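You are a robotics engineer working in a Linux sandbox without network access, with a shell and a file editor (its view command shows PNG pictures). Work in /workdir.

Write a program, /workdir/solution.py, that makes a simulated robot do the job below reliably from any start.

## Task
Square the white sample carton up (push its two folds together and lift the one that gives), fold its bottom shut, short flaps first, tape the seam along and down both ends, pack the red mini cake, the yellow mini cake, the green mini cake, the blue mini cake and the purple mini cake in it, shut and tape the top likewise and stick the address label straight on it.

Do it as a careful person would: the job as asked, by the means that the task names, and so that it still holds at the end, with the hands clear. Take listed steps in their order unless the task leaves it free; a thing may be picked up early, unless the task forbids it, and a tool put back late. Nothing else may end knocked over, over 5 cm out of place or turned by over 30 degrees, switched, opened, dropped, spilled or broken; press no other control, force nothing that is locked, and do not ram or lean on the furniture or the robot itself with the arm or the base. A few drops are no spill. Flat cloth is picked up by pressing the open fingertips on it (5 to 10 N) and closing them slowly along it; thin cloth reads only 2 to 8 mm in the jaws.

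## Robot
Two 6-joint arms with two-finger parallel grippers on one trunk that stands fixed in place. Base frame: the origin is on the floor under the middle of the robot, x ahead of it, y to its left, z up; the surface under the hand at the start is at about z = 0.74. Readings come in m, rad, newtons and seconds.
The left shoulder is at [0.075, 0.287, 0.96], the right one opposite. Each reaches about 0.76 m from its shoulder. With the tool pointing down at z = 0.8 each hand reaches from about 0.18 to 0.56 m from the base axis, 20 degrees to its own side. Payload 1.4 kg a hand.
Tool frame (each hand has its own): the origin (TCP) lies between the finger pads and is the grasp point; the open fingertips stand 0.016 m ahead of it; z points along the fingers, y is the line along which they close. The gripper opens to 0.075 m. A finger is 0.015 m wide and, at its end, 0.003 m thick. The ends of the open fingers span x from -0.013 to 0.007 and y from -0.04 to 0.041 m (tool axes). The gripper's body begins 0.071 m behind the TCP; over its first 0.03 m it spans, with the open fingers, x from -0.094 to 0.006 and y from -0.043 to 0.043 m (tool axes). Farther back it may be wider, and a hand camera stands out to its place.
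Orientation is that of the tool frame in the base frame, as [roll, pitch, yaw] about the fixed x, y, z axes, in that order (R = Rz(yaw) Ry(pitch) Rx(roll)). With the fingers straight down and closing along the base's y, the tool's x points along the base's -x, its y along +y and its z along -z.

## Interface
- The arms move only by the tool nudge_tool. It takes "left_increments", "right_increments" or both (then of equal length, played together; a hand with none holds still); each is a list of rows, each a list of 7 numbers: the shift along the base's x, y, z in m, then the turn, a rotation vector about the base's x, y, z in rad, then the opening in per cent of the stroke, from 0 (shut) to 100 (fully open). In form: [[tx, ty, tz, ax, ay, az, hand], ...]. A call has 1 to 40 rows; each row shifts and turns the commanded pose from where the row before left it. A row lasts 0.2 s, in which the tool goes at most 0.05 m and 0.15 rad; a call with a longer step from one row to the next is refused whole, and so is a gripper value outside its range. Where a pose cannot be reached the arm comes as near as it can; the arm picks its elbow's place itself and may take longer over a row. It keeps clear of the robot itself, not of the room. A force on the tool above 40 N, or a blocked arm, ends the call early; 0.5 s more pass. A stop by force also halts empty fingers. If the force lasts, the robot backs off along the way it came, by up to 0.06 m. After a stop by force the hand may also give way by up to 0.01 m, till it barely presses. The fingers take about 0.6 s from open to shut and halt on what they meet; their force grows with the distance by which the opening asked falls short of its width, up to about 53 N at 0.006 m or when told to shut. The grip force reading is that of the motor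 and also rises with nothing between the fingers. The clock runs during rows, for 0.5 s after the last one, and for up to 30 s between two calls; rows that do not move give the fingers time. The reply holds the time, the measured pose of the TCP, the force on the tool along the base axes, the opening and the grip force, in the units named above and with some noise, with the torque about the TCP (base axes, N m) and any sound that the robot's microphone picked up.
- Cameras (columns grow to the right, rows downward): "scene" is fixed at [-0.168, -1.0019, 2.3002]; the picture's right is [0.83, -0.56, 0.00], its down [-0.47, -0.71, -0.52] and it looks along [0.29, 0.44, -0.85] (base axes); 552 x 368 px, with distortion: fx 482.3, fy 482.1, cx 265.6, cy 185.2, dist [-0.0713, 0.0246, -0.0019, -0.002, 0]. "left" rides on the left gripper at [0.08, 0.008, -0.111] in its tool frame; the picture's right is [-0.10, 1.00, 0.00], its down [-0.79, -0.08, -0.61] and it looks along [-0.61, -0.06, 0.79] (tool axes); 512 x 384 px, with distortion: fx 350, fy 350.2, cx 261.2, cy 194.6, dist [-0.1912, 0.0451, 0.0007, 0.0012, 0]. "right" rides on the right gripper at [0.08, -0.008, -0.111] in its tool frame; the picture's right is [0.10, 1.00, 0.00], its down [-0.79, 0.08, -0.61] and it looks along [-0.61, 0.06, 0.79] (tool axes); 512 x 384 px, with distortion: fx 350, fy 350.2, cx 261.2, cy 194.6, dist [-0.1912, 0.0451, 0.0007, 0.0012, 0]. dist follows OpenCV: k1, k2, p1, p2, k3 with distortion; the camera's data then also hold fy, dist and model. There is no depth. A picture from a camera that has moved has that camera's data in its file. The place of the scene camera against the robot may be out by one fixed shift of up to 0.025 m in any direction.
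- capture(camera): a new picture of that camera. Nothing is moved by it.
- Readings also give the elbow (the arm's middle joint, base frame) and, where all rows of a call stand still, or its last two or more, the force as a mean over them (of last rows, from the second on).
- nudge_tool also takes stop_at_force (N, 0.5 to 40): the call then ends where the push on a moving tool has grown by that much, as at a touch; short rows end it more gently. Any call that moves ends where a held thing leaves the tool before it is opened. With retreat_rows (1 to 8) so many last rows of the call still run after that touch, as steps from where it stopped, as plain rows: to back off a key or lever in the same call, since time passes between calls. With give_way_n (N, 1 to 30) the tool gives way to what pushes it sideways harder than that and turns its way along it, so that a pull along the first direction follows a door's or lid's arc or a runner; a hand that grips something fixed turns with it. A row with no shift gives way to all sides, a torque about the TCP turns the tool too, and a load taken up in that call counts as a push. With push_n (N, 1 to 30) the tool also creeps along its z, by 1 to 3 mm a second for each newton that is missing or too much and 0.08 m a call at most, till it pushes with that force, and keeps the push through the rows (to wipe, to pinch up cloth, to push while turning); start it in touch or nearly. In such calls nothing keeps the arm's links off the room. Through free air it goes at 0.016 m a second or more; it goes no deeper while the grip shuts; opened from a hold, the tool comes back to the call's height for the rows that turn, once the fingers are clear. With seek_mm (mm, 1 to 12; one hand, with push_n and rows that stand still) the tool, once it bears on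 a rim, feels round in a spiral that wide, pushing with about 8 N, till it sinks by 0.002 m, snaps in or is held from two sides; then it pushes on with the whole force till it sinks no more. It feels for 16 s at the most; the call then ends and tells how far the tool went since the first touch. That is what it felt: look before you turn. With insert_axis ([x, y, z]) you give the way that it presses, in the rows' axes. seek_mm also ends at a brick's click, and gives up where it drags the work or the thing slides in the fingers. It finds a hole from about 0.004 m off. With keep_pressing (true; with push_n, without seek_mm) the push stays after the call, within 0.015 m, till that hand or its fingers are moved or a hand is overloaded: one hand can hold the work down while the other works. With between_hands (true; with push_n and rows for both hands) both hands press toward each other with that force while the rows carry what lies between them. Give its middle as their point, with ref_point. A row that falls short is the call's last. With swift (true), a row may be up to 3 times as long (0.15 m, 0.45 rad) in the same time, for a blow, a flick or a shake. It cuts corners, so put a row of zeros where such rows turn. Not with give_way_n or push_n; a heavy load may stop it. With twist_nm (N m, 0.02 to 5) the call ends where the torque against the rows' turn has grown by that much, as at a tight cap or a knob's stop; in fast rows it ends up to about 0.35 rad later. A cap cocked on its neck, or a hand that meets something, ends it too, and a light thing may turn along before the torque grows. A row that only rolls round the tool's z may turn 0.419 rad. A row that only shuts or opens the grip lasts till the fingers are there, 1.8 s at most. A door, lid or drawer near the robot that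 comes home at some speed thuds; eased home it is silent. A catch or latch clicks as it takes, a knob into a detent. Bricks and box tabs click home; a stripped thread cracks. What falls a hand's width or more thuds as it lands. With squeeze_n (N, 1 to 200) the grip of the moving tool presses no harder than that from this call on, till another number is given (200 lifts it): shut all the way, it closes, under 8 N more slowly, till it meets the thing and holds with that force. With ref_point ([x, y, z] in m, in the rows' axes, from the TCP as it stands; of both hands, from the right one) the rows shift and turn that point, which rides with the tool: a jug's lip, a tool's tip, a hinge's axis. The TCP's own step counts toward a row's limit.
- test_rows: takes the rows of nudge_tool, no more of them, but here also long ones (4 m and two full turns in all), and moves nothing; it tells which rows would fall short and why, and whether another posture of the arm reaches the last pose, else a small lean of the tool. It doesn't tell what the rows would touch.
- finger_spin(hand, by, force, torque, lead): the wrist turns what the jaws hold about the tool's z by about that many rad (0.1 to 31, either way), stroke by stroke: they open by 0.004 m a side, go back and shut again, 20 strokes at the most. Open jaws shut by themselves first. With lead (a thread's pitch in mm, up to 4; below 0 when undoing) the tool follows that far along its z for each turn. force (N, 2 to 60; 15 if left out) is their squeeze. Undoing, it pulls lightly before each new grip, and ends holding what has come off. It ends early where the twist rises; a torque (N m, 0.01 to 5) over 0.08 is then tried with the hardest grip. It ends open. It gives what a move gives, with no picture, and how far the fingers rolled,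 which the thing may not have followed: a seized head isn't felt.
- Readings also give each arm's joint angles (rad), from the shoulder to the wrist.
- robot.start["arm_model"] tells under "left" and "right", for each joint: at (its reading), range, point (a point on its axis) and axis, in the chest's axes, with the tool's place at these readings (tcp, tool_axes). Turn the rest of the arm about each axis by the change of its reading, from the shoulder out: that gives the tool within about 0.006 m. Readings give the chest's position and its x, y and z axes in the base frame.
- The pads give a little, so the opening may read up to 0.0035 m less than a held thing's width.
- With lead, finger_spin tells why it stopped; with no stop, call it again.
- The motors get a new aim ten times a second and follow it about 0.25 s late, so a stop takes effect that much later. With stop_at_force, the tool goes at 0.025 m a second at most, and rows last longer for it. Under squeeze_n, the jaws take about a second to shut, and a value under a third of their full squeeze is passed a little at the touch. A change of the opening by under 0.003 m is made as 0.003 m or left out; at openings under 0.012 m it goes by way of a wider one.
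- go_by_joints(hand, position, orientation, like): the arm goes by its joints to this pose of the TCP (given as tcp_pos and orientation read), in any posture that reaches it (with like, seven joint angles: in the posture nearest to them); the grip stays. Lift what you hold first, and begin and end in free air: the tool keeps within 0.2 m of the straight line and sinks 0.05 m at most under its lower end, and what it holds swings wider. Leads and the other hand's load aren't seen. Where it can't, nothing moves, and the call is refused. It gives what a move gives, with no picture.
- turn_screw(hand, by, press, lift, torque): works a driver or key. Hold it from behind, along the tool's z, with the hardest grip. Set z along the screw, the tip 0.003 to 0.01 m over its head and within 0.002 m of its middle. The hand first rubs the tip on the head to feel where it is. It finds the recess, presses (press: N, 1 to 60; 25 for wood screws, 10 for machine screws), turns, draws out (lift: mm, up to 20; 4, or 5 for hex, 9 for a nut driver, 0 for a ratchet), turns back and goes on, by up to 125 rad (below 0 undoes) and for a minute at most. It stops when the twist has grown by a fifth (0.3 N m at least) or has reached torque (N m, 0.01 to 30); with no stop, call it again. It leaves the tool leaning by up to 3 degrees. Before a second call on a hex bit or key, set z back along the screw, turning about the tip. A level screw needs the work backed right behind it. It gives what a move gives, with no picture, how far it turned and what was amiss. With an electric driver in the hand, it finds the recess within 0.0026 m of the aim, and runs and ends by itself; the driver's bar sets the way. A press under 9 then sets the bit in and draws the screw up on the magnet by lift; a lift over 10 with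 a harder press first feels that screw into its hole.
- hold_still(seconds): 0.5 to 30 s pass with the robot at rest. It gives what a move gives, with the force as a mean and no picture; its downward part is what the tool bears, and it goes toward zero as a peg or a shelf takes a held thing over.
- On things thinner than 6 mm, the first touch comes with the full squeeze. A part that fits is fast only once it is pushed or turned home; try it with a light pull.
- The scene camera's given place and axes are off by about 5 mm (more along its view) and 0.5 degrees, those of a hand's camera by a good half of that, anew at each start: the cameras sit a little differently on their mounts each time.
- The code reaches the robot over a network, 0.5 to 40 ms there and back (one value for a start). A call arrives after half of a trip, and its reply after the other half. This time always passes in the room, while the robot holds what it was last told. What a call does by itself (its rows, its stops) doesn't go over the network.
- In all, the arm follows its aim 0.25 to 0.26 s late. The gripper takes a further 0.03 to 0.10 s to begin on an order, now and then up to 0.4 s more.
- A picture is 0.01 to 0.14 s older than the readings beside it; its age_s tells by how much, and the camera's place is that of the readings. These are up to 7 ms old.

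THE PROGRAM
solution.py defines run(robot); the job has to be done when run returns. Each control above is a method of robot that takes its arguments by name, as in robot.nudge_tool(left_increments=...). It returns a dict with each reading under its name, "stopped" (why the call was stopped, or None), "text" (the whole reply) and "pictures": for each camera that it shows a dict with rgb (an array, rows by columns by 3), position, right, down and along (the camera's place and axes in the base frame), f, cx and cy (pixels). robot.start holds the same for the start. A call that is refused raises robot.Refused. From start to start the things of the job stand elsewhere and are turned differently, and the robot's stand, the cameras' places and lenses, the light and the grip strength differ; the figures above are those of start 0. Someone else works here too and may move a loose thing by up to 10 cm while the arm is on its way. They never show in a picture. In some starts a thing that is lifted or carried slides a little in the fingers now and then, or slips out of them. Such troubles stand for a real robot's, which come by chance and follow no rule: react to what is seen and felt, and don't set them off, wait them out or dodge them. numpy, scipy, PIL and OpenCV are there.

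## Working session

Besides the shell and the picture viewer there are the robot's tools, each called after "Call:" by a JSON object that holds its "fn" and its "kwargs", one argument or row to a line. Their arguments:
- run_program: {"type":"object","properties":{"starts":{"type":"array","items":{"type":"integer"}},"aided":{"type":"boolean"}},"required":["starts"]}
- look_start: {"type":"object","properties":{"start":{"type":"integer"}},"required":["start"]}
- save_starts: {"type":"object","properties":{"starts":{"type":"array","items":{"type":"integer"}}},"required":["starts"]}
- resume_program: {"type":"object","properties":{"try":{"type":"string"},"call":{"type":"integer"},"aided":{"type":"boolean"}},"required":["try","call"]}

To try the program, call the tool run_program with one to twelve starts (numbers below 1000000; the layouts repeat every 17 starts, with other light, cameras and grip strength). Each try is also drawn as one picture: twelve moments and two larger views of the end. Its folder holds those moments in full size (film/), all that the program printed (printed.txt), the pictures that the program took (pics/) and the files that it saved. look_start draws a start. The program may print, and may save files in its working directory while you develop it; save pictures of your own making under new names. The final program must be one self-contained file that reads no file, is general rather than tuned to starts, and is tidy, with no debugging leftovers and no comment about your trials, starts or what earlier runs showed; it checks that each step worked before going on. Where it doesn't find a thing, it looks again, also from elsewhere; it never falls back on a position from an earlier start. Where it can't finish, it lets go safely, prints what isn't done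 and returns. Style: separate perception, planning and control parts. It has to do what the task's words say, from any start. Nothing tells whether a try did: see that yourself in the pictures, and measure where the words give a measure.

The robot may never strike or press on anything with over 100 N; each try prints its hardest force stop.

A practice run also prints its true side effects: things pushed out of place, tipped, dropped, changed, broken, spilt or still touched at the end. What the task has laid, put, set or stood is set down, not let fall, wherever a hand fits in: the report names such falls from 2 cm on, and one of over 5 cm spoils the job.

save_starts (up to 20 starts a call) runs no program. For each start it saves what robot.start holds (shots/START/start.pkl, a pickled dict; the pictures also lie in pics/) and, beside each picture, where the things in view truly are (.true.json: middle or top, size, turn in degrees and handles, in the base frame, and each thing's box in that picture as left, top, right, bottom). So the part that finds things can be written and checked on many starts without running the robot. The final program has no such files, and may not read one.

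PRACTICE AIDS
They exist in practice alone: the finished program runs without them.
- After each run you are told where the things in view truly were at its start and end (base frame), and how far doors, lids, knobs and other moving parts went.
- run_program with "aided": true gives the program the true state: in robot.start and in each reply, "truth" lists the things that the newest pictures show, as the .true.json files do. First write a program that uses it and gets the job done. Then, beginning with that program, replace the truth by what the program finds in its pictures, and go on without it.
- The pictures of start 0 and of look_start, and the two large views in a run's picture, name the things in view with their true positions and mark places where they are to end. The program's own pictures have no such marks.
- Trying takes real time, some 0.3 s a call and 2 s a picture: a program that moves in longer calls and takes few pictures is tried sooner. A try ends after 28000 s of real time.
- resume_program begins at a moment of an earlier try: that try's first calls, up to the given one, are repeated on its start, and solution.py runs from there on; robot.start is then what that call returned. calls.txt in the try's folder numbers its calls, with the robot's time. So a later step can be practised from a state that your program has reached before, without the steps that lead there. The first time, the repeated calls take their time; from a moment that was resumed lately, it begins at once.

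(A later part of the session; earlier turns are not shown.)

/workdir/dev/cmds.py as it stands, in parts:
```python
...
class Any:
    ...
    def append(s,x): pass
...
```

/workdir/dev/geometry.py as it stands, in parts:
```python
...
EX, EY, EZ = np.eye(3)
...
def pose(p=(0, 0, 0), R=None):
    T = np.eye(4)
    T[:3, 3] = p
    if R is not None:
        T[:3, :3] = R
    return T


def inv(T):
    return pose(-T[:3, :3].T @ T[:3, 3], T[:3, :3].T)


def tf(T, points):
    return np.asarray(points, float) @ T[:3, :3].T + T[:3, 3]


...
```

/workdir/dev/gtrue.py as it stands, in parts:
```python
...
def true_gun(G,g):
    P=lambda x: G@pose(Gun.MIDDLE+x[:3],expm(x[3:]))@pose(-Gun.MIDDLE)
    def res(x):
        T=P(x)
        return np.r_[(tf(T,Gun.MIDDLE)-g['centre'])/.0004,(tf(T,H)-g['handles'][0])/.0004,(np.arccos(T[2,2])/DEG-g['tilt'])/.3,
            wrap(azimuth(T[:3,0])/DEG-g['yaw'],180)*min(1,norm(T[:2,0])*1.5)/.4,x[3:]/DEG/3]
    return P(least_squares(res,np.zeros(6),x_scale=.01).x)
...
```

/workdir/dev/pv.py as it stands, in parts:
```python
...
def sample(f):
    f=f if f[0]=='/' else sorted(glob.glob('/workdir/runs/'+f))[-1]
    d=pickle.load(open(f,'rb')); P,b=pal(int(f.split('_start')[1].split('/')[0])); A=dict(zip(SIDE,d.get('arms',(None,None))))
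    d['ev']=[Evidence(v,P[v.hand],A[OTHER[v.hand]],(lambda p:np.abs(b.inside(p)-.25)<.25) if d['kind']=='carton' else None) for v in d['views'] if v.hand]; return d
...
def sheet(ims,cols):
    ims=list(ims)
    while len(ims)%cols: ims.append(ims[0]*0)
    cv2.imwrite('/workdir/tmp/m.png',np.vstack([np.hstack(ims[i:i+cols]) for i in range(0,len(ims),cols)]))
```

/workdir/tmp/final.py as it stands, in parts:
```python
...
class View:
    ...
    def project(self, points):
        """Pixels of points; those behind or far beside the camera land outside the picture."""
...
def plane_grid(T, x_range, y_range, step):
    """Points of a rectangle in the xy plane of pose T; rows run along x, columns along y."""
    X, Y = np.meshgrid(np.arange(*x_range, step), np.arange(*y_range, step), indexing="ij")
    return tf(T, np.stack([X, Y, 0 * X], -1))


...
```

```bash
cd /workdir/dev; cat control.py mover.py; cat drive.py; cat pv.py gtrue.py
```

```text
from views import *


# =====================================================================================
# Control: moving the arms
# =====================================================================================
STROKE = 0.075
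TIP = vec(0, 0, 0.016)
STIFFNESS = vec(80, 80, 80, 10, 10, 10)
LEANS = np.array([expm(unit(axis) * angle * DEG) for angle in (3, 6, 10, 15, 22) for axis in itertools.product((0, -1, 1), repeat=3) if any(axis)])


class Step:
    """A true pose of the tool, the force that it is to exert there at one of its points, and its opening."""

    def __init__(self, T, force=(0, 0, 0), at=TIP, opening=None, torque=(0, 0, 0)):
        self.T, self.at, self.opening = T, at, opening
        self.wrench = np.r_[force, cross(T[:3, :3] @ at, force) + torque]

    def shifted(self, shift):
        step = Step(shifted(self.T, shift), at=self.at, opening=self.opening)
        step.wrench = self.wrench
        return step

    def toward(self, other, part):
        step = Step(moved(self.T, difference(self.T, other.T) * part), opening=self.opening + (other.opening - self.opening) * part)
        step.wrench = self.wrench + (other.wrench - self.wrench) * part
        return step


def poses_at(points, attitudes, held=TIP):
    """Poses by (point, attitude) that bring a point of the tool to each of the points."""
    T = np.tile(np.eye(4), (len(points), len(attitudes), 1, 1))
    T[..., :3, :3], T[..., :3, 3] = attitudes, np.asarray(points)[:, None] - attitudes @ held
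    return T


def jacobian(hand, q):
    T, places, axes = chain(hand, q)
    return np.c_[np.cross(axes, T[:3, 3] - places), axes].T


class Arms:
    """Both arms, moved in true coordinates through their calibrated models."""

    def __init__(self, robot):
        self.robot = robot
        self.reading = robot.start
        self.model = {hand: ArmModel(hand) for hand in SIDE}
        self.aim, self.goal, self.bias = {}, {}, {hand: np.zeros(3) for hand in SIDE}
        self.adrift = set()
        for hand in SIDE:
            self.stay(hand, STROKE)

    def stay(self, hand, opening=None):
        """Take the place where the hand has got to as its aim."""
        self.aim[hand] = self.read_pose(hand)
        self.goal[hand] = Step(self.where(hand), opening=self.goal[hand].opening if opening is None else opening)

    def adopt(self, models):
        self.model = models
        for hand in SIDE:
            self.goal[hand].T = models[hand].true_pose(inverse(hand, self.aim[hand]))

    def joints(self, hand):
        return np.delete(np.array(self.reading[hand + "_joint angles"], float), 2)

    def read_pose(self, hand):
        return pose(self.reading[hand + "_tcp_pos"], Rotation.from_euler("xyz", self.reading[hand + "_orientation"]).as_matrix())

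    def where(self, hand):
        """The true pose of the tool."""
        return self.model[hand].true_pose(self.joints(hand))

    def aimed(self, hand):
        return self.goal[hand].T

    def width(self, hand):
        return self.reading[hand + "_grip_width"]

    def look(self, hand):
        return View(self.robot.capture(camera=hand)["pictures"][hand], hand, self.joints(hand), self.model[hand])

    def within_reach(self, hand, T, at=TIP):
        """The pose, or if that is beyond reach, the one least turned about a point of the tool that is not."""
        if self.model[hand].margin(T) > -0.01:
            return T
        poses = poses_at([tf(T, at)], LEANS @ T[:3, :3], at)[0]
        return poses[np.argmax(np.minimum(self.model[hand].margin(poses), 0))]

    def command_joints(self, hand, step):
        q = self.model[hand].joints_for(step.T)
        if min((q - JOINT_LOW).min(), (JOINT_HIGH - q).min()) < -0.12:
            raise Failure("a pose is beyond the reach of the %s arm" % hand)
        mass, centre = self.model[hand].load
        q = q + jacobian(hand, q).T @ (step.wrench + Step(step.T, 9.81 * mass * EZ, centre).wrench) / STIFFNESS
        return np.clip(q, JOINT_LOW + 0.002, JOINT_HIGH - 0.002)

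    def command_for(self, hand, step):
        return forward(hand, self.command_joints(hand, step))

    def commands_for(self, steps):
        """Pairs (commanded pose, step) for each hand, with more of them where a row would be too long."""
        commands = {hand: [(self.aim[hand], None)] for hand in steps}
        for row in zip(*steps.values()):
            changes = [difference(commands[hand][-1][0], self.command_for(hand, step)) for hand, step in zip(steps, row)]
            parts = 1 + int(max(max(norm(d[:3]) / 0.049, norm(d[3:]) / 0.148) for d in changes))
            for hand, step, d in zip(steps, row, changes):
                commands[hand] += [(moved(commands[hand][-1][0], d * (k + 1) / parts), step) for k in range(parts)]
        return {hand: pairs[1:] for hand, pairs in commands.items()}

    def was_stopped(self, reply):
        """Take in the reply to a move. A stop makes both hands stay where they are."""
        self.reading = reply
        for hand in SIDE if reply["stopped"] else ():
            self.stay(hand)
            self.adrift.add(hand)
        return reply["stopped"]

    def play(self, steps, **options):
        """Send equally long lists of steps, one per hand. Returns why the motion was cut short, or None."""
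        commands = self.commands_for(steps)
        for first in range(0, max(map(len, commands.values())), 40):
            arguments = dict(options)
            for hand in steps:
                rows = arguments[hand + "_increments"] = []
                for T, step in commands[hand][first:first + 40]:
                    rows.append(difference(self.aim[hand], T).tolist() + [100 * min(1, max(0, step.opening / STROKE))])
                    self.aim[hand], self.goal[hand] = T, step
            if self.was_stopped(self.robot.nudge_tool(**arguments)):
                return self.reading["stopped"]
            short = re.search(r"out of reach[^\n]*?row (\d+)[^\n]*", self.reading["text"])
            if short:
                self.adrift.update(steps)
                for hand in steps:
                    self.aim[hand], self.goal[hand] = commands[hand][first + int(short[1]) - 1]
                return short[0]
        return None

    def follow(self, paths, speed=0.12, turn=0.5, rest=0, **options):
        """Lead each hand through its poses or steps, all hands in step, at up to speed (m/s) and turn (rad/s)."""
        count = max(map(len, paths.values()))
        paths = {hand: [self.goal[hand]] + [s if isinstance(s, Step) else Step(s) for s in list(path) + [path[-1]] * (count - len(path))]
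                 for hand, path in paths.items()}
        seconds = np.full(count, 1e-6)
        for hand, path in paths.items():
            for k, (a, b) in enumerate(zip(path, path[1:])):
                b.T, b.opening = self.within_reach(hand, b.T, b.at), a.opening if b.opening is None else b.opening
                d, sent = difference(a.T, b.T), difference(self.command_for(hand, a), self.command_for(hand, b))
                seconds[k] = max(seconds[k], norm(d[:3]) / speed, norm(d[3:]) / turn, norm(sent[:3]) / 0.21, norm(sent[3:]) / 0.64,
                                 norm(b.wrench[:3] - a.wrench[:3]) / 15, abs(b.opening - a.opening) / 0.125)
        clock = np.r_[0, np.cumsum(seconds)]
        rows = int(np.ceil(clock[-1] / 0.2))
        places = np.interp(np.r_[np.arange(1, rows + 1) / rows, [1] * rest] * clock[-1], clock, np.arange(count + 1))
        return self.play({hand: [path[k].toward(path[k + 1], place - k) for place in places for k in [min(int(place), count - 1)]]
                          for hand, path in paths.items()}, **options)

    def go(self, hand, *path, **options):
        return self.follow({hand: path}, **options)

    def postures_along(self, hand, postures, count=40):
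        """Evenly spaced postures from the present one through the given ones."""
        postures = [self.model[hand].joints_for(self.aimed(hand))] + list(postures)
        knots = np.r_[0, np.cumsum([np.abs(b - a).max() + 1e-9 for a, b in zip(postures, postures[1:])])]
        return np.array([np.interp(np.linspace(0, knots[-1], count + 1)[1:], knots, joint) for joint in np.transpose(postures)]).T

    def swing(self, routes, opening=None, speed=0.21, turn=0.64):
        """Move by the joints through lists of postures, both hands at once."""
        paths = {}
        for hand, postures in routes.items():
            along, self.bias[hand] = self.postures_along(hand, postures), np.zeros(3)
            start, end = self.goal[hand].opening, (opening or {}).get(hand, self.goal[hand].opening)
            paths[hand] = [Step(self.model[hand].true_pose(q), opening=width) for q, width in zip(along, np.linspace(start, end, len(along)))]
        return self.follow(paths, speed, turn)

    def jump(self, hand, q, goal=None):
        """A quick move through free air to joint readings. After it the commanded pose is known for sure."""
        T = forward(hand, q)
        reply = self.robot.go_by_joints(hand=hand, position=T[:3, 3].tolist(), like=np.insert(q, 2, 0).tolist(),
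                                        orientation=Rotation.from_matrix(T[:3, :3]).as_euler("xyz").tolist())
        self.aim[hand], self.goal[hand] = T, goal or Step(self.model[hand].true_pose(q), opening=self.goal[hand].opening)
        self.adrift.discard(hand)
        return self.was_stopped(reply)

    def heard(self, sound):
        return sound in str(self.reading.get("heard"))

    def grip(self, hand, opening, rows=3, **options):
        step = self.goal[hand].toward(self.goal[hand], 0)
        step.opening = opening
        return self.play({hand: [step] * rows}, **options)

    def rest(self, seconds=0.5):
        self.reading = self.robot.hold_still(seconds=seconds)

    def settle(self, targets, tolerance=0.0015, tries=3):
        """Make up for the joints' friction till the tools truly stand at their targets."""
        for _ in range(tries):
            errors = {hand: difference(self.where(hand), T) for hand, T in targets.items()}
            off = {hand: d for hand, d in errors.items() if norm(d[:3]) > tolerance or norm(d[3:]) > 10 * tolerance}
            if not off:
                break
            self.follow({hand: [moved(self.aimed(hand), 0.8 * d)] for hand, d in off.items()})

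    def track(self, legs, free=np.eye(3), gain=0.6, meanwhile=None, sliding=False, **options):
        """Follow legs of steps, one leg a call, and make up along the free directions for where the tools fall short.
        Another hand may take plain steps meanwhile. If sliding, what is between the fingers may leave them."""
        for leg in legs:
            for hand in leg:
                self.bias[hand] = self.bias[hand] @ np.transpose(free) @ free
            paths = {**{hand: [step.shifted(self.bias[hand]) for step in steps] for hand, steps in leg.items()}, **(meanwhile or {})}
            stop = self.follow(paths, **options)
            if sliding and "left the tool" in str(stop):
                stop = self.follow(paths, **options)
            if stop:
                raise Failure("an arm was stopped: %s" % stop)
            for hand, steps in leg.items():
                short = tf(steps[-1].T, steps[-1].at) - tf(self.where(hand), steps[-1].at)
                self.bias[hand] = np.clip(self.bias[hand] + gain * (short @ np.transpose(free)) @ free, -0.03, 0.03)
from search import *


PARK = {"left": vec(-0.5, -0.3, 1.7, 1.3, 1.57, 0), "right": vec(-0.7, -0.3, 1.7, 1.3, 1.57, 0)}
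NOTHING = np.zeros((0, 4))


class Mover(Arms):
    """Arms that find their own way among the known things."""

    def __init__(self, robot):
        super().__init__(robot)
        self.things = {"table": TABLE, "trunk": TRUNK}
        self.held = {hand: NOTHING for hand in SIDE}

    def blocks(self, without=()):
        return [block for name, thing in self.things.items() if name not in without for block in thing.blocks()]

    @contextlib.contextmanager
    def supposing(self, changes):
        """Plan as if the named things were as given; None stands for gone."""
        known = self.things
        self.things = {name: thing for name, thing in {**known, **changes}.items() if thing}
        try:
            yield
        finally:
            self.things = known

    def shape(self, hand, opening=None):
        return np.vstack([hand_balls(hand, self.goal[hand].opening if opening is None else opening), self.held[hand]])

    def posture(self, hand):
        return self.model[hand].joints_for(self.aimed(hand))

    def spheres(self, hand, poses, opening=None):
        return arm_balls(self.model[hand], self.model[hand].rough_joints(np.asarray(poses)), self.shape(hand, opening))

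    def commanded_spheres(self, hand, steps, opening):
        return arm_balls(self.model[hand], [self.command_joints(hand, step) for step in steps], hand_balls(hand, opening))

    def room(self, hand, opening=None, without=(), alone=False):
        other = OTHER[hand]
        return Room(self.model[hand], self.shape(hand, opening), self.blocks(without), None if alone else self.spheres(other, self.aimed(other)))

    def merits(self, hand, poses, opening=None, without=(), touched=(), alone=True, ends=2):
        """How roomy each pose is: the least of joint margin (rad) and clearance (dm).
        The fingers' ends count for nothing, and the hand may come close to the touched blocks."""
        poses = np.asarray(poses)
        postures = self.model[hand].rough_joints(poses.reshape(-1, 4, 4))
        merits = joint_margin(postures)
        reached = merits > -0.05
        if reached.any():
            room = self.room(hand, opening, without, alone)
            room.in_hand = room.in_hand[ends:]
            room_merits = 10 * room.clearance(postures[reached])
            if touched:
                room_merits = np.minimum(room_merits, 0.05 + 20 * gaps(*arm_balls(room.model, postures[reached], room.in_hand), touched))
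            merits[reached] = np.minimum(merits[reached], room_merits)
        return merits.reshape(poses.shape[:-2])

    def way(self, hand, target, opening):
        q = self.model[hand].joints_for(self.within_reach(hand, target)) if np.ndim(target) == 2 else target
        if joint_margin(q) < -0.1:
            raise Failure("a pose is beyond the reach of the %s arm" % hand)
        shunned = self.blocks(set(self.things) - {"carton"})
        return self.room(hand, max(self.goal[hand].opening, opening)).route(self.posture(hand), q, shunned)

    def travel(self, targets, opening=None, **options):
        """Move hands to postures or poses, round whatever is in the way; both at once where they stay well apart."""
        opening = {hand: self.goal[hand].opening if opening is None else opening[hand] if isinstance(opening, dict) else opening for hand in targets}
        waiting = list(targets)
        while waiting:
            routes = {hand: route for hand in waiting for route in [self.way(hand, targets[hand], opening[hand])] if route}
            if not routes:
                stuck = OTHER[waiting[0]]
                if len(waiting) < 2 or norm(self.posture(stuck) - PARK[stuck]) < 0.01:
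                    raise Failure("the %s arm has no free way" % waiting[0])
                self.travel({stuck: PARK[stuck]})
                continue
            if len(routes) == 2:
                a, b = (arm_balls(self.model[hand], self.postures_along(hand, routes[hand]), self.shape(hand, STROKE)) for hand in SIDE)
                if min(gaps_between((a[0][i], a[1]), (b[0][j], b[1])).min() for i, j in (np.s_[5:, :-5], np.s_[:, :], np.s_[:-5, 5:])) < 0.03:
                    del routes["left"]
            stop = self.swing(routes, opening, **options)
            if stop:
                raise Failure("an arm was stopped on its way: %s" % stop)
            waiting = [hand for hand in waiting if hand not in routes]
        for hand in self.adrift & set(targets):
            with contextlib.suppress(self.robot.Refused):
                self.jump(hand, inverse(hand, self.aim[hand]), self.goal[hand])

    def take(self, hand, spheres, mass=0.0, centre=(0, 0, 0)):
        """From now on the hand carries these spheres and this mass, given in the tool frame."""
        self.held[hand], self.model[hand].load = spheres, (mass, np.asarray(centre, float))

    def let_go(self, hand, opening):
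        """Open the hand where it is, with no push left in the arm that would throw it down."""
        self.take(hand, NOTHING)
        self.play({hand: [Step(raised(self.where(hand), 0.002), opening=opening)] * 3})
"""dev driver: truth-backed finders, checkpoints, dry world"""
import glob, time, copy
import job as J
from job import *
from lab import Lab, log, pickle, os, sys, traceback
from lab2 import true_carton
np.set_printoptions(precision=3,suppress=True,linewidth=200)
import worker as W
def relabel(c,guess):
    best=None
    for s in ((1,1,1),(1,-1,-1),(-1,1,-1),(-1,-1,1)):
        T=c.T@pose(R=np.diag(s).astype(float)); score=np.trace(T[:3,:3].T@guess.T[:3,:3])
        if best is None or score>best[0]: best=(score,Carton(T,{(e*s[2],a,d*s[a]):v for (e,a,d),v in c.flaps.items()},c.shear*s[2]))
    return best[1]
def truth_carton(truth):
    """frame with z toward the top end"""
    loc={'left':-EX,'right':EX,'front':EY,'back':-EY}
    shear=(90-truth.get('right wall',truth.get('left wall'))['now'])*DEG; best=None
    for sh in (shear,-shear):
        c=Carton(np.eye(4),None,sh); P=[];Q=[]
        for k,t in truth.items():
            w=k.split()
            if k=='carton': P.append(c.hinge(1,1,1)[:3,3]*vec(1,1,0)); Q.append(t['centre'])
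            elif w[-1]=='flap':
                key=(1 if w[1]=='top' else -1,int(w[0] in('front','back')),int(loc[w[0]].sum())); P.append(c.hinge(*key)[:3,3]); Q.append(t['pivot']); c.flaps[key]=t['now']*DEG
            elif w[-1]=='wall': P.append(c.hinge(1,int(w[0]=='back'),int(loc[w[0]].sum()))[:3,3]*vec(1,1,0)); Q.append(t['centre'])
        P,Q=np.array(P),np.array(Q); R,e=Rotation.align_vectors(Q-Q.mean(0),P-P.mean(0)); R=R.as_matrix(); c.T=pose(Q.mean(0)-R@P.mean(0),R)
        if best is None or e<best[0]: best=(e,c)
    return best[1],best[0]
def show(c):
    f=lambda e:' '.join('%d'%round(c.flaps[(e,)+k[1:]]/DEG) for k in (LEFT_FLAP,RIGHT_FLAP,NEAR_FLAP,FAR_FLAP))
    return 'at %s yaw %.1f z%s shear %.1f LRNF %s / %s'%(c.T[:3,3],azimuth(c.T[:3,0])/DEG,c.T[:3,2].round(2),c.shear/DEG,f(1),f(-1))
def err(t,x): return 'NONE' if x is None else '%.0f %.0f %.1f'%(*(x.middle-t.middle)[:2]*1000,difference(t.T,x.T)[5]/DEG*bool(x.TURN))
def cerr(t,c): return err(t,c)+' z%.0f sh%.1f fl '%((c.T-t.T)[2,3]*1000,(c.shear-t.shear)/DEG)+' '.join('%.0f'%((c.flaps[k]-t.flaps[k])/DEG) for k in SHORT_FLAPS+LONG_FLAPS)
NAMES=['survey','upend','bottom','turn',*COLOURS,'top','label']
def true_thing(lab,name,near):
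    if name=='gun': t=lab.truth['red tape gun']; return Gun.lying_at(t['centre'],t['yaw']*DEG)
    if name=='feeder': t=lab.truth['address label']; return Feeder(pose(t['centre'],rz((t['yaw']+90)*DEG)))
    if name in COLOURS: return Cake(on_table(min(lab.cakes if lab.n>60 else lab.all_cakes.values(),key=lambda t:norm(t['centre']-near.middle))['centre']),name)
    fresh={k:t for k,t in lab.truth.items() if t['n']>lab.n-2 or lab.n<60}
    c,e=truth_carton({**{k:t for k,t in lab.truth.items() if 'wall' in k and not any('wall' in f for f in fresh)},**fresh})
    for k,t in lab.truth.items():
        w=k.split()
        if w[-1]=='flap': c.flaps[(1 if w[1]=='top' else -1,int(w[0] in('front','back')),1 if w[0] in('right','front') else -1)]=t['now']*DEG
    return relabel(c,near)
class Stop(Exception): pass
class DevJob(Job):
    stage=0; troubles=0; limit=99
    def true(s,name,near):
        try: return true_thing(s.arms.robot,name,near)
        except Exception: return None
    def keep(s,kind,**k):
        a=s.arms; pickle.dump(dict(kind=kind,views=k.pop('views',None) or [e.view for e in s.seen],n=a.robot.n,arms=[a.spheres(h,a.where(h)) for h in SIDE],things=dict(s.things),**k),open('see_%03d_%s.pkl'%(a.robot.n,kind),'wb'))
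    def survey(s):
        def cal(views):
            m=calibrate(views); s.views=views; log('MISFIT %.2f'%m[1]); return m
        W.calibrate=cal; super().survey(); true={k:s.true(k,s.things[k]) for k in SOUGHT}
        s.keep('things',views=s.__dict__.pop('views'),true={**s.things,**true})
        log('FOUND',*['%s %s [%s]'%(k,s.things[k].middle[:2].round(2),true[k] and err(true[k],s.things[k])) for k in SOUGHT])
    def see_carton(s,*g,**k):
        guesses=g or s.guesses or [s.carton]; before=dict(s.things); c=super().see_carton(*g,**k); t=s.true('carton',c)
        log('SEE',s.arms.robot.n,sys._getframe(1).f_code.co_name,show(c),'off',err(guesses[0],c),'like %.2f'%likeness(c,s.seen),'ERR',t and cerr(t,c))
        for n in ('gun',*COLOURS):
            if s.things.get(n) is not before.get(n): log('MOVED',n,err(before[n],s.things[n]))
        s.keep('carton',expected=guesses[0],guesses=guesses,true=t or c)
        if not k: checkpoint(s)
        return c
    def still_there(s,name,hand,*a,**k):
        e=s.things[name]
        try: return super().still_there(name,hand,*a,**k)
        finally:
            x=s.things.get(name); t=s.true(name,x or e); log('THING',s.arms.robot.n,name,'off',err(e,x),'like %.2f'%likeness(x or e,s.seen),'ERR',t and err(t,x)); s.keep(name if name not in COLOURS else 'cake',expected=e,true=t or x)
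    def tape(s):
        a=s.arms; old=a.track; out=[]
        def tr(legs,*x,**k):
            old(legs,*x,**k); st=legs[0]['right'][0]
            if norm(st.wrench[:3])>3: out.append('%d'%(1000*(tf(a.where('right'),st.at)-tf(st.T,st.at))@unit(st.wrench[:3])))
        a.track=tr
        try: super().tape()
        finally: a.__dict__.pop('track',0); log('BEYOND',*out)
    def look_inside(s):
        ev=super().look_inside(); c=s.carton; x=find(c,ev,shown=.2); s.keep('inside',expected=c,true=c)
        log('INSIDE',s.arms.robot.n,err(c,x),'like %.2f'%likeness(x or c,ev,.2)); return ev
    def lift(s,hand,name,*a):
        if name=='gun': log('STAYS %.2f'%likeness(s.things[name],s.seen,.05)); s.keep('near',expected=s.things[name],true=s.things[name])
        log('LIFT',s.arms.robot.n,hand,name,'width %.4f'%s.arms.width(hand)); super().lift(hand,name,*a)
    def is_taped(s):
        if not s.carton.shut: return False
        a=taped_share(s.carton,s.seen,-.115,.115),taped_depth(s.carton,s.seen,-1); r=super().is_taped()
        log('TAPE %.2f %.3f'%a,'%.3f'%taped_depth(s.carton,s.seen,1),r); s.keep('tape',expected=s.carton,true=s.carton); return r
    def recover(s):
        log('RECOVER',s.arms.robot.n)
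        try: super().recover()
        except Exception: log(traceback.format_exc()); raise
    def attempt(s,step,tries=6):
        def f():
            try: step()
            except (Failure,s.arms.robot.Refused) as e:
                log('TROUBLE',s.arms.robot.n,e,'<',*[x.name+':%d'%x.lineno for x in traceback.extract_tb(e.__traceback__)[1:]]); s.arms.robot.capture(camera='scene'); s.troubles+=1
                if s.troubles>s.limit: raise Stop
                raise
        return super().attempt(f,tries)
def checkpoint(job):
    a=job.arms; lab=a.robot; d={k:v for k,v in a.__dict__.items() if k not in('robot','reading','track')}
    for f in glob.glob('ck_%03d_*'%lab.n): os.remove(f)
    pickle.dump(dict(arms=d,job={k:v for k,v in job.__dict__.items() if k not in('arms','things','seen','troubles','limit')},n=lab.n,truth=lab.truth,cakes=lab.cakes,all_cakes=lab.all_cakes,
        reading={k:v for k,v in a.reading.items() if k!='pictures'}),open('ck_%03d_%s.pkl'%(lab.n,(NAMES+['end'])[job.stage]),'wb'))
def load_checkpoint(job,lab,f):
    d=pickle.load(open(f,'rb')); job.arms.__dict__.update(d['arms']); job.arms.reading=d['reading']; job.things=job.arms.things; job.__dict__.update(d['job'])
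    lab.n,lab.truth,lab.cakes,lab.all_cakes=d['n'],d['truth'],d['cakes'],d['all_cakes']
def run(robot,ck=None,until=None,limit=5):
    lab=Lab(robot); t0=time.time()
    if ck:
        class S: start=pickle.load(open(ck,'rb'))['reading']
        job=DevJob(S); job.arms.robot=lab; load_checkpoint(job,lab,ck); job.look(SIDE)
    else: job=DevJob(lab)
    job.limit=limit; steps=job.steps(); last=NAMES.index(until)+1 if until else len(steps)
    try:
        while job.stage<last and job.attempt(steps[job.stage][1]):
            log('DONE',lab.n,NAMES[job.stage],'t=%.0f real=%.0f cpu=%.0f'%(job.arms.reading['time'],time.time()-t0,time.process_time())); job.stage+=1; checkpoint(job)
        if job.stage==len(steps): job.attempt(job.return_gun,3); job.park(*SIDE)
        print('reached',(NAMES+['end'])[job.stage])
    except Exception as e:
        isinstance(e,Stop) or log(traceback.format_exc()); print('FAILED',lab.n,NAMES[min(job.stage,10)],repr(e))
"""perception evaluation helpers"""
from drive import *
import finders as F
def surveys(): return sorted(glob.glob('/workdir/runs/067*/see_052*'))+sorted(glob.glob('/workdir/runs/045*/see_052*'))
@functools.lru_cache(None)
def pal(start):
    d=pickle.load(open(sorted(glob.glob('/workdir/runs/*_start%d/see_0*_things.pkl'%start))[-1],'rb'))
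    return {h:Palette([v for v in d['views'] if v.hand==h]) for h in SIDE},d['true']['bench']
def sample(f):
    f=f if f[0]=='/' else sorted(glob.glob('/workdir/runs/'+f))[-1]
    d=pickle.load(open(f,'rb')); P,b=pal(int(f.split('_start')[1].split('/')[0])); A=dict(zip(SIDE,d.get('arms',(None,None))))
    d['ev']=[Evidence(v,P[v.hand],A[OTHER[v.hand]],(lambda p:np.abs(b.inside(p)-.25)<.25) if d['kind']=='carton' else None) for v in d['views'] if v.hand]; return d
def overlay(e,things,cols=((0,255,0),(0,0,255),(255,0,0)),sc=1.):
    im=e.view.rgb[...,::-1].copy(); im[e.known==0,0]=110; im=cv2.resize(im,None,fx=sc,fy=sc,interpolation=cv2.INTER_AREA if sc<1 else cv2.INTER_CUBIC)
    for t,c in zip(things,itertools.cycle(cols)):
        if t is None: continue
        for a,b in (e.view.project(Outline(t,e.view.eye).pieces)+.5)*sc-.5:
            if min(a.min(),b.min())>-300: cv2.line(im,tuple(((.8*a+.2*b)*16).astype(int).tolist()),tuple(((.2*a+.8*b)*16).astype(int).tolist()),c,1,cv2.LINE_AA,4)
    return im
def sheet(ims,cols):
    ims=list(ims)
    while len(ims)%cols: ims.append(ims[0]*0)
    cv2.imwrite('/workdir/tmp/m.png',np.vstack([np.hstack(ims[i:i+cols]) for i in range(0,len(ims),cols)]))
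"""gtrue.py RUN_S A B: roller in the true carton's frame: true | by the arm model ; carton pose"""
from drive import *
from rec import load, rundir
from scipy.optimize import least_squares
H=vec(-.2352,.032,0)
def true_gun(G,g):
    P=lambda x: G@pose(Gun.MIDDLE+x[:3],expm(x[3:]))@pose(-Gun.MIDDLE)
    def res(x):
        T=P(x)
        return np.r_[(tf(T,Gun.MIDDLE)-g['centre'])/.0004,(tf(T,H)-g['handles'][0])/.0004,(np.arccos(T[2,2])/DEG-g['tilt'])/.3,
            wrap(azimuth(T[:3,0])/DEG-g['yaw'],180)*min(1,norm(T[:2,0])*1.5)/.4,x[3:]/DEG/3]
    return P(least_squares(res,np.zeros(6),x_scale=.01).x)
if __name__=='__main__':
    run,a,b=sys.argv[1],int(sys.argv[2]),int(sys.argv[3])
    d=pickle.load(open(sorted(glob.glob(rundir(run)+'/ck_*.pkl'))[-1],'rb')); m=d['arms']['model']['right']; m.load=(Gun.MASS,tf(inv(TAPING_GRIP),Gun.CENTRE)); tr={}
    sees=sorted((int(f.split('see_')[1].split('_')[0]),f) for f in glob.glob(rundir(run)+'/see_*_carton.pkl')); est=pickle.load(open([f for n,f in sees if n<=a][-1],'rb'))['things']['carton']
    f=lambda v:' '.join('%4d'%round(1000*x) for x in v)
    for n,name,kw,r in load(run):
        now={t['name'].replace('white sample ','').replace('carton ',''):t for t in r.get('truth',[])}; tr.update(now)
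        g=now.get('red tape gun')
        if not a<=n<=b or not g: continue
        c=relabel(truth_carton({**{k:t for k,t in tr.items() if k=='left wall' and not any(f in now for f in('left wall','right wall'))},**now})[0],Carton(pose(R=rz(-1))))
        G=m.true_pose(np.delete(r['right_joint angles'],2))@inv(TAPING_GRIP); T=true_gun(G,g)
        print(n,'true',f((inv(c.T)@T)[:3,3]),'| believed',f((inv(est.T)@G)[:3,3]),'| gun err',f(c.T[:3,:3].T@(T-G)[:3,3]),'| carton err',f(c.T[:3,:3].T@(c.T-est.T)[:3,3]),'%.1f'%(difference(est.T,c.T)[5]/DEG),r.get('heard') or '')
```

```bash
cd /workdir/dev; export OMP_NUM_THREADS=1 OPENBLAS_NUM_THREADS=1; grep -n "def gun_upright" -A12 plans.py; grep -n "TAPING_GRIP =\|CARRYING_GRIPS =\|def gun_grip" -A4 plans.py; grep -n "def plan_view" -A22 plans.py; grep -n "class Block" -A75 geometry.py planning.py | cut -d- -f3- | head -90; ls ../runs/080_start149/; cat > /tmp/v.py <<'E'
from pv import *
from gtrue import true_gun
ims=[]
for f in sorted(glob.glob('/workdir/runs/080_start149/see_*sight*'))[2:]:
    d=sample(f); e=d['ev'][0]; G=d['expected']; T=Gun(true_gun(G.T,d['gun']))
    ims.append(cv2.resize(e.view.rgb[...,::-1],None,fx=2.2,fy=2.2,interpolation=cv2.INTER_CUBIC))
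sheet(ims,1)
E
./py /tmp/v.py
```

```text
299:def gun_upright(carton, x, z, raised):
300-    """The gun with its roller at (x, z) on the seam's plane, rolling toward -x, the handle raised so many degrees from that way."""
301-    ahead = -unit(carton.T[:3, 0] * vec(1, 1, 0))
302-    return pose(carton.at(x, 0, z), frame(cross(EZ, ahead), x=-np.cos(raised * DEG) * ahead - np.sin(raised * DEG) * EZ))
303-
304-
305-def cake_grips(tilts, yaws):
306-    """Poses of the tool in a cake's frame: the fingers close level, and the tool tilts about that line."""
307-    return np.array([pose((0, 0, 0.029), rz(yaw * DEG) @ ry(tilt * DEG) @ FINGERS_DOWN) for tilt in tilts for yaw in yaws])
308-
309-
310-CAKE_OPENING, CAKE_TILTS, CAKE_YAWS = 0.075, (-50, -40, -30, -20, -10, 0, 10, 20), range(0, 360, 15)
311-CAKE_SPOTS = ((-0.076, -0.08, 0.04), (-0.076, -0.08, -0.04), (-0.012, -0.028, 0.04), (-0.012, -0.028, -0.04), (0.028, 0.012, 0))
284:def gun_grip(slant, along_handle, flip, lean=0):
285-    """The tool on the handle of the lying gun, slanted along it and leaning across it (degrees)."""
286-    return pose((along_handle, 0.033, -0.007), rx(-lean * DEG) @ frame(vec(np.sin(slant * DEG), 0, -np.cos(slant * DEG)), x=flip * EX))
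287-
288-
289:TAPING_GRIP = gun_grip(12, -0.188, 1)
290:CARRYING_GRIPS = np.array([TAPING_GRIP] + [gun_grip(slant, along_handle, -1, lean) for lean in (0, 7, 14, 21)
291-                                           for slant, along_handle in ((10, -0.215), (25, -0.2), (40, -0.195))])
292-
293-
294-def gun_merits(arms, gun, grips):
14:def plan_view(arms, hand, target, direction, distance=0.42):
15-    """A pose from which the hand's camera looks at the target, as nearly as can be along the direction."""
16-    sight = unit(vec(-0.47, -0.046 * SIDE[hand], 0.88))
17-    options = []
18-    for reach in (distance, distance - 0.07):
19-        poses = poses_at([target], ATTITUDES, vec(0.08, 0, -0.111) + reach * sight)[0]
20-        options.append(poses[ATTITUDES @ sight @ unit(direction) > 0.6])
21-    poses = np.concatenate(options)
22-    merits = arms.merits(hand, poses, STROKE, alone=False, ends=0) - 0.1
23-    other, radii = arms.spheres(OTHER[hand], arms.aimed(OTHER[hand]))
24-    eyes = poses[:, :3, 3] + poses[:, :3, :3] @ vec(0.08, 0, -0.111)
25-    line = eyes[:, None] + np.linspace(0.1, 0.7, 7)[:, None] * (target - eyes)[:, None]
26-    hidden = np.clip(0.05 - gaps_between((line, np.zeros(7)), (other, radii)), 0, 0.1)
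27-    swing = np.abs(arms.model[hand].rough_joints(poses) - arms.posture(hand)).max(1)
28-    liking = 0.4 * poses[:, :3, :3] @ sight @ unit(direction) - 0.025 * swing - 2 * hidden + 0.3 * np.linalg.norm(eyes - target, axis=1)
29-    return best(poses, merits, "look", 0.2, np.where(merits > 0, liking, -9))
30-
31-
32-def plan_drag(arms, carton, goal, spots):
33-    """Closed fingertips on spots of the carton's upper side, and their paths as they take it to the goal."""
34-    cartons = [carton.moved_to(between(carton.T, goal, part)) for part in np.linspace(0, 1, 4)]
35-    poses = {hand: poses_at([c.at(*spot) for c in cartons], STEEP) for hand, spot in spots.items()}
36-    merits = {hand: [np.minimum(arms.merits(hand, row, 0, ("carton", "table"), c.blocks(), ends=4), -0.62 - STEEP[:, 2, 2])
planning.py:63:class Block:
    """A box-shaped solid, given by its range along each axis of a frame."""

    def __init__(self, T, x, y, z, colour=None):
        self.T, self.colour = T @ pose((sum(x) / 2, sum(y) / 2, sum(z) / 2)), colour
        self.half = np.abs([x[1] - x[0], y[1] - y[0], z[1] - z[0]]) / 2

    def local(self, points):
        return (points - self.T[:3, 3]) @ self.T[:3, :3]

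    def outside(self, local):
        return np.abs(local) - self.half

    def distance(self, points):
        outside = self.outside(self.local(points))
        return np.sqrt((np.maximum(outside, 0) ** 2).sum(-1)) + np.minimum(outside.max(-1), 0)

    def crossings(self, eye, rays):
        middle, half = -eye[:, None] / rays, self.half[:, None] / np.abs(rays)
        return (middle - half).max(0), (middle + half).min(0)

    def hit(self, eye, rays):
        """After how many of its lengths each ray from the eye meets the solid."""
        first, last = self.crossings(self.local(eye), self.T[:3, :3].T @ rays.T + 1e-12)
        return np.where((first < last) & (first > 0), first, np.inf)

    def edges(self):
        """Pieces of the edges, by (piece, end, xyz)."""
        return tf(self.T, box_edges(*self.half.round(5)))


class Drum(Block):
    """A cylinder about the z axis of a frame."""

    def __init__(self, T, radius, z, colour=None):
        super().__init__(T, (-radius, radius), (-radius, radius), z, colour)

    def outside(self, local):
        return np.stack([np.hypot(local[..., 0], local[..., 1]), np.abs(local[..., 2])], -1) - self.half[1:]

    def crossings(self, eye, rays):
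        first, last = super().crossings(eye, rays)
        square = rays[0] ** 2 + rays[1] ** 2
        middle = -eye[:2] @ rays[:2] / square
        half = np.sqrt(np.maximum(middle ** 2 + (self.half[0] ** 2 - eye[:2] @ eye[:2]) / square, 0))
        return np.maximum(first, middle - half), np.minimum(last, middle + half)

    def edges(self):
        rim = np.array([[heading(k * PI / 7), heading((k + 1) * PI / 7)] for k in range(14)])
        return tf(self.T, np.concatenate([rim + EZ, rim - EZ]) * self.half)


class Solid(list):
    """Blocks that stand fixed."""

    def blocks(self):
        return self


TABLE = Solid([Block(np.eye(4), (-2, 2), (-2, 2), (0, TABLE_Z))])
TRUNK = Solid([Block(np.eye(4), (-0.3, 0.163), (-0.44, 0.44), (0.7, 0.863)), Block(np.eye(4), (-0.1, 0.04), (-0.055, 0.055), (0.8, 2))])


def gaps(centres, radii, blocks):
    """For each posture, the least distance between its spheres and the blocks."""
    return np.min([(block.distance(centres) - radii).min(-1) for block in blocks], 0)


def gaps_between(a, b):
    """For each posture, the least distance between two sets of spheres."""
    (A, ra), (B, rb) = a, b
    square = (A ** 2).sum(-1)[:, :, None] + (B ** 2).sum(-1)[:, None] - 2 * A @ B.transpose(0, 2, 1)
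    return (np.sqrt(np.maximum(square, 0)) - ra[:, None] - rb).min((1, 2))


class Room:
calls.txt
ck_241_bottom.pkl
film
film.png
log.txt
pics
printed.txt
rec.pkl
see_241_carton.pkl
see_244_gun.pkl
see_251_near.pkl
see_256_sight.pkl
see_260_sight.pkl
see_264_sight.pkl
solution.py
```

View /workdir/tmp/m.png

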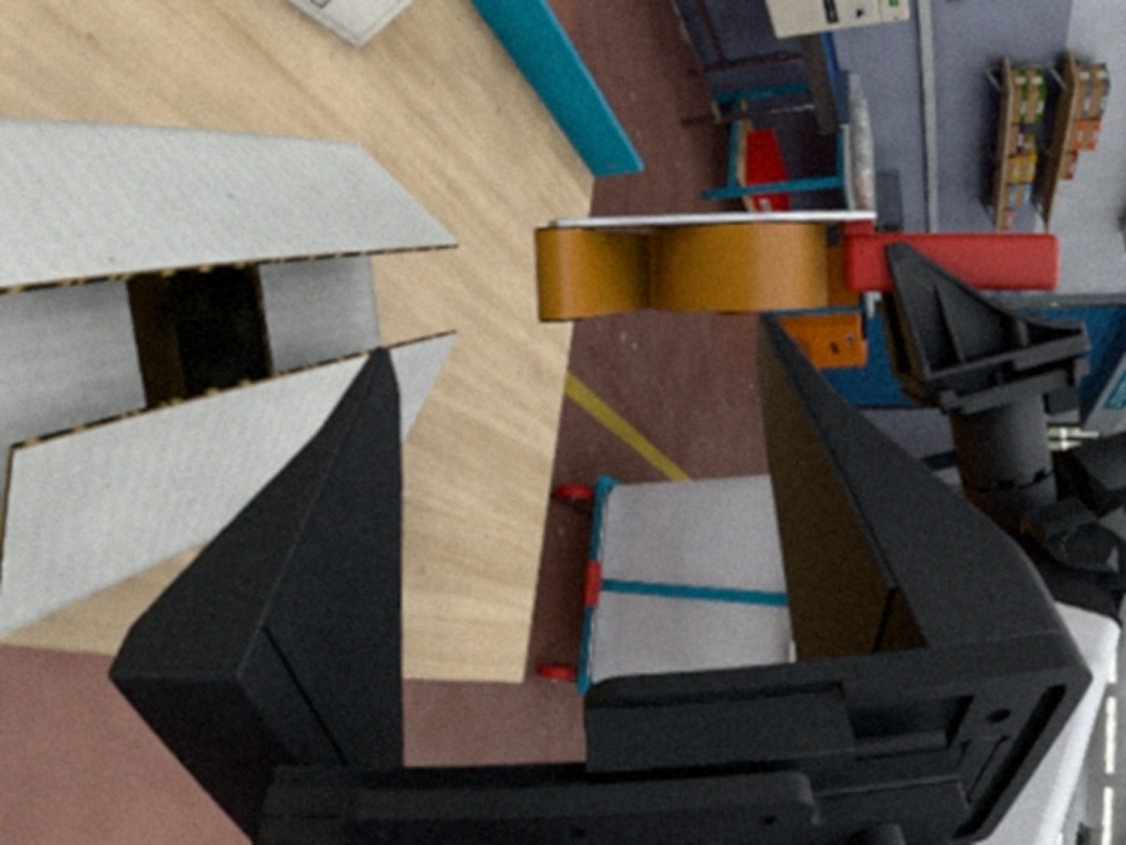

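```bash
cd /workdir/dev; export OMP_NUM_THREADS=1 OPENBLAS_NUM_THREADS=1; cat > /tmp/v.py <<'E'
from pv import *
d=sample('080_start149/see_244_gun.pkl'); e=d['ev'][0]; G=d['things']['gun']
ims=[]
for z in (0.025,):
    grid=plane_grid(G.T@pose(z*EZ),(-0.18,0.04),(-0.04,0.12),0.0004)
    im=e.view.sample(e.view.rgb,e.view.project(grid)); print(im.shape,grid[0,0],grid[-1,0]); ims.append(np.ascontiguousarray(im[...,::-1]).astype(np.uint8))
print(tf(inv(G.T),e.view.eye))
sheet(ims,1)
E
./py /tmp/v.py; cat glean.py | head -30; grep -n "def box_edges" -A14 planning.py geometry.py | cut -d- -f3-
```

```text
(550, 400, 3) [ 0.52  -0.693  0.794] [ 0.723 -0.609  0.794]
[-0.32   0.04   0.314]
"""glean.py RUN_S... : true lateral offset (mm) / lean (deg) / height error of the roller in each tape pass"""
from drive import *
from rec import load, rundir
from scipy.optimize import least_squares
H=vec(-.2352,.032,0)
for run in sys.argv[1:]:
    d=pickle.load(open(sorted(glob.glob(rundir(run)+'/ck_*.pkl'))[-1],'rb')); m=d['arms']['model']['right']; m.load=(Gun.MASS,tf(inv(TAPING_GRIP),Gun.CENTRE)); tr={}; out=[]; last=0
    for n,name,kw,r in load(run):
        now={t['name'].replace('white sample ','').replace('carton ',''):t for t in r.get('truth',[])}; tr.update(now)
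        g=now.get('red tape gun')
        if name!='nudge_tool' or 'right_increments' not in kw or 'left_increments' not in kw or not g or abs(g['tilt']-90)>15: continue
        c=relabel(truth_carton({**{k:t for k,t in tr.items() if k=='left wall' and not any(f in now for f in('left wall','right wall'))},**now})[0],Carton(pose(R=rz(-1))))
        G=m.true_pose(np.delete(r['right_joint angles'],2))@inv(TAPING_GRIP)
        def res(x):
            T=G@pose(Gun.MIDDLE+x[:3],expm(x[3:]))@pose(-Gun.MIDDLE)
            return np.r_[(tf(T,Gun.MIDDLE)-g['centre'])/.0004,(tf(T,H)-g['handles'][0])/.0004,(np.arccos(T[2,2])/DEG-g['tilt'])/.3,
                wrap(azimuth(T[:3,0])/DEG-g['yaw'],180)*min(1,norm(T[:2,0])*1.5)/.4,x[3:]/DEG/3]
        x=least_squares(res,np.zeros(6),x_scale=.01).x; T=inv(c.T)@G@pose(Gun.MIDDLE+x[:3],expm(x[3:]))@pose(-Gun.MIDDLE); E=inv(c.T)@G
        if n>last+12: out.append([n]); 
        last=n; out[-1].append('%d/%.0f/%d%s'%(round(T[1,3]*1000),np.arcsin(T[2,2])/DEG if abs(T[2,0])>.7 else np.arcsin(T[0,2])/DEG,round((T-E)[2,3]*1000),'*'*('rip' in str(r.get('heard')))))
    for o in out: print(run,o[0],*[o[1+k] for k in (3,4,9,10,11,12,13,14,20,21,23) if 1+k<len(o)],sep='\t')
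planning.py:55:def box_edges(*half):
    pieces = []
    for axis, a, b in itertools.product(range(3), (-1, 1), (-1, 1)):
        marks = [np.roll([place, a, b], axis) * half for place in np.linspace(-1, 1, round(half[axis] / 0.014) + 1)]
        pieces += zip(marks, marks[1:])
    return np.array(pieces)


class Block:
    """A box-shaped solid, given by its range along each axis of a frame."""

    def __init__(self, T, x, y, z, colour=None):
        self.T, self.colour = T @ pose((sum(x) / 2, sum(y) / 2, sum(z) / 2)), colour
        self.half = np.abs([x[1] - x[0], y[1] - y[0], z[1] - z[0]]) / 2
```

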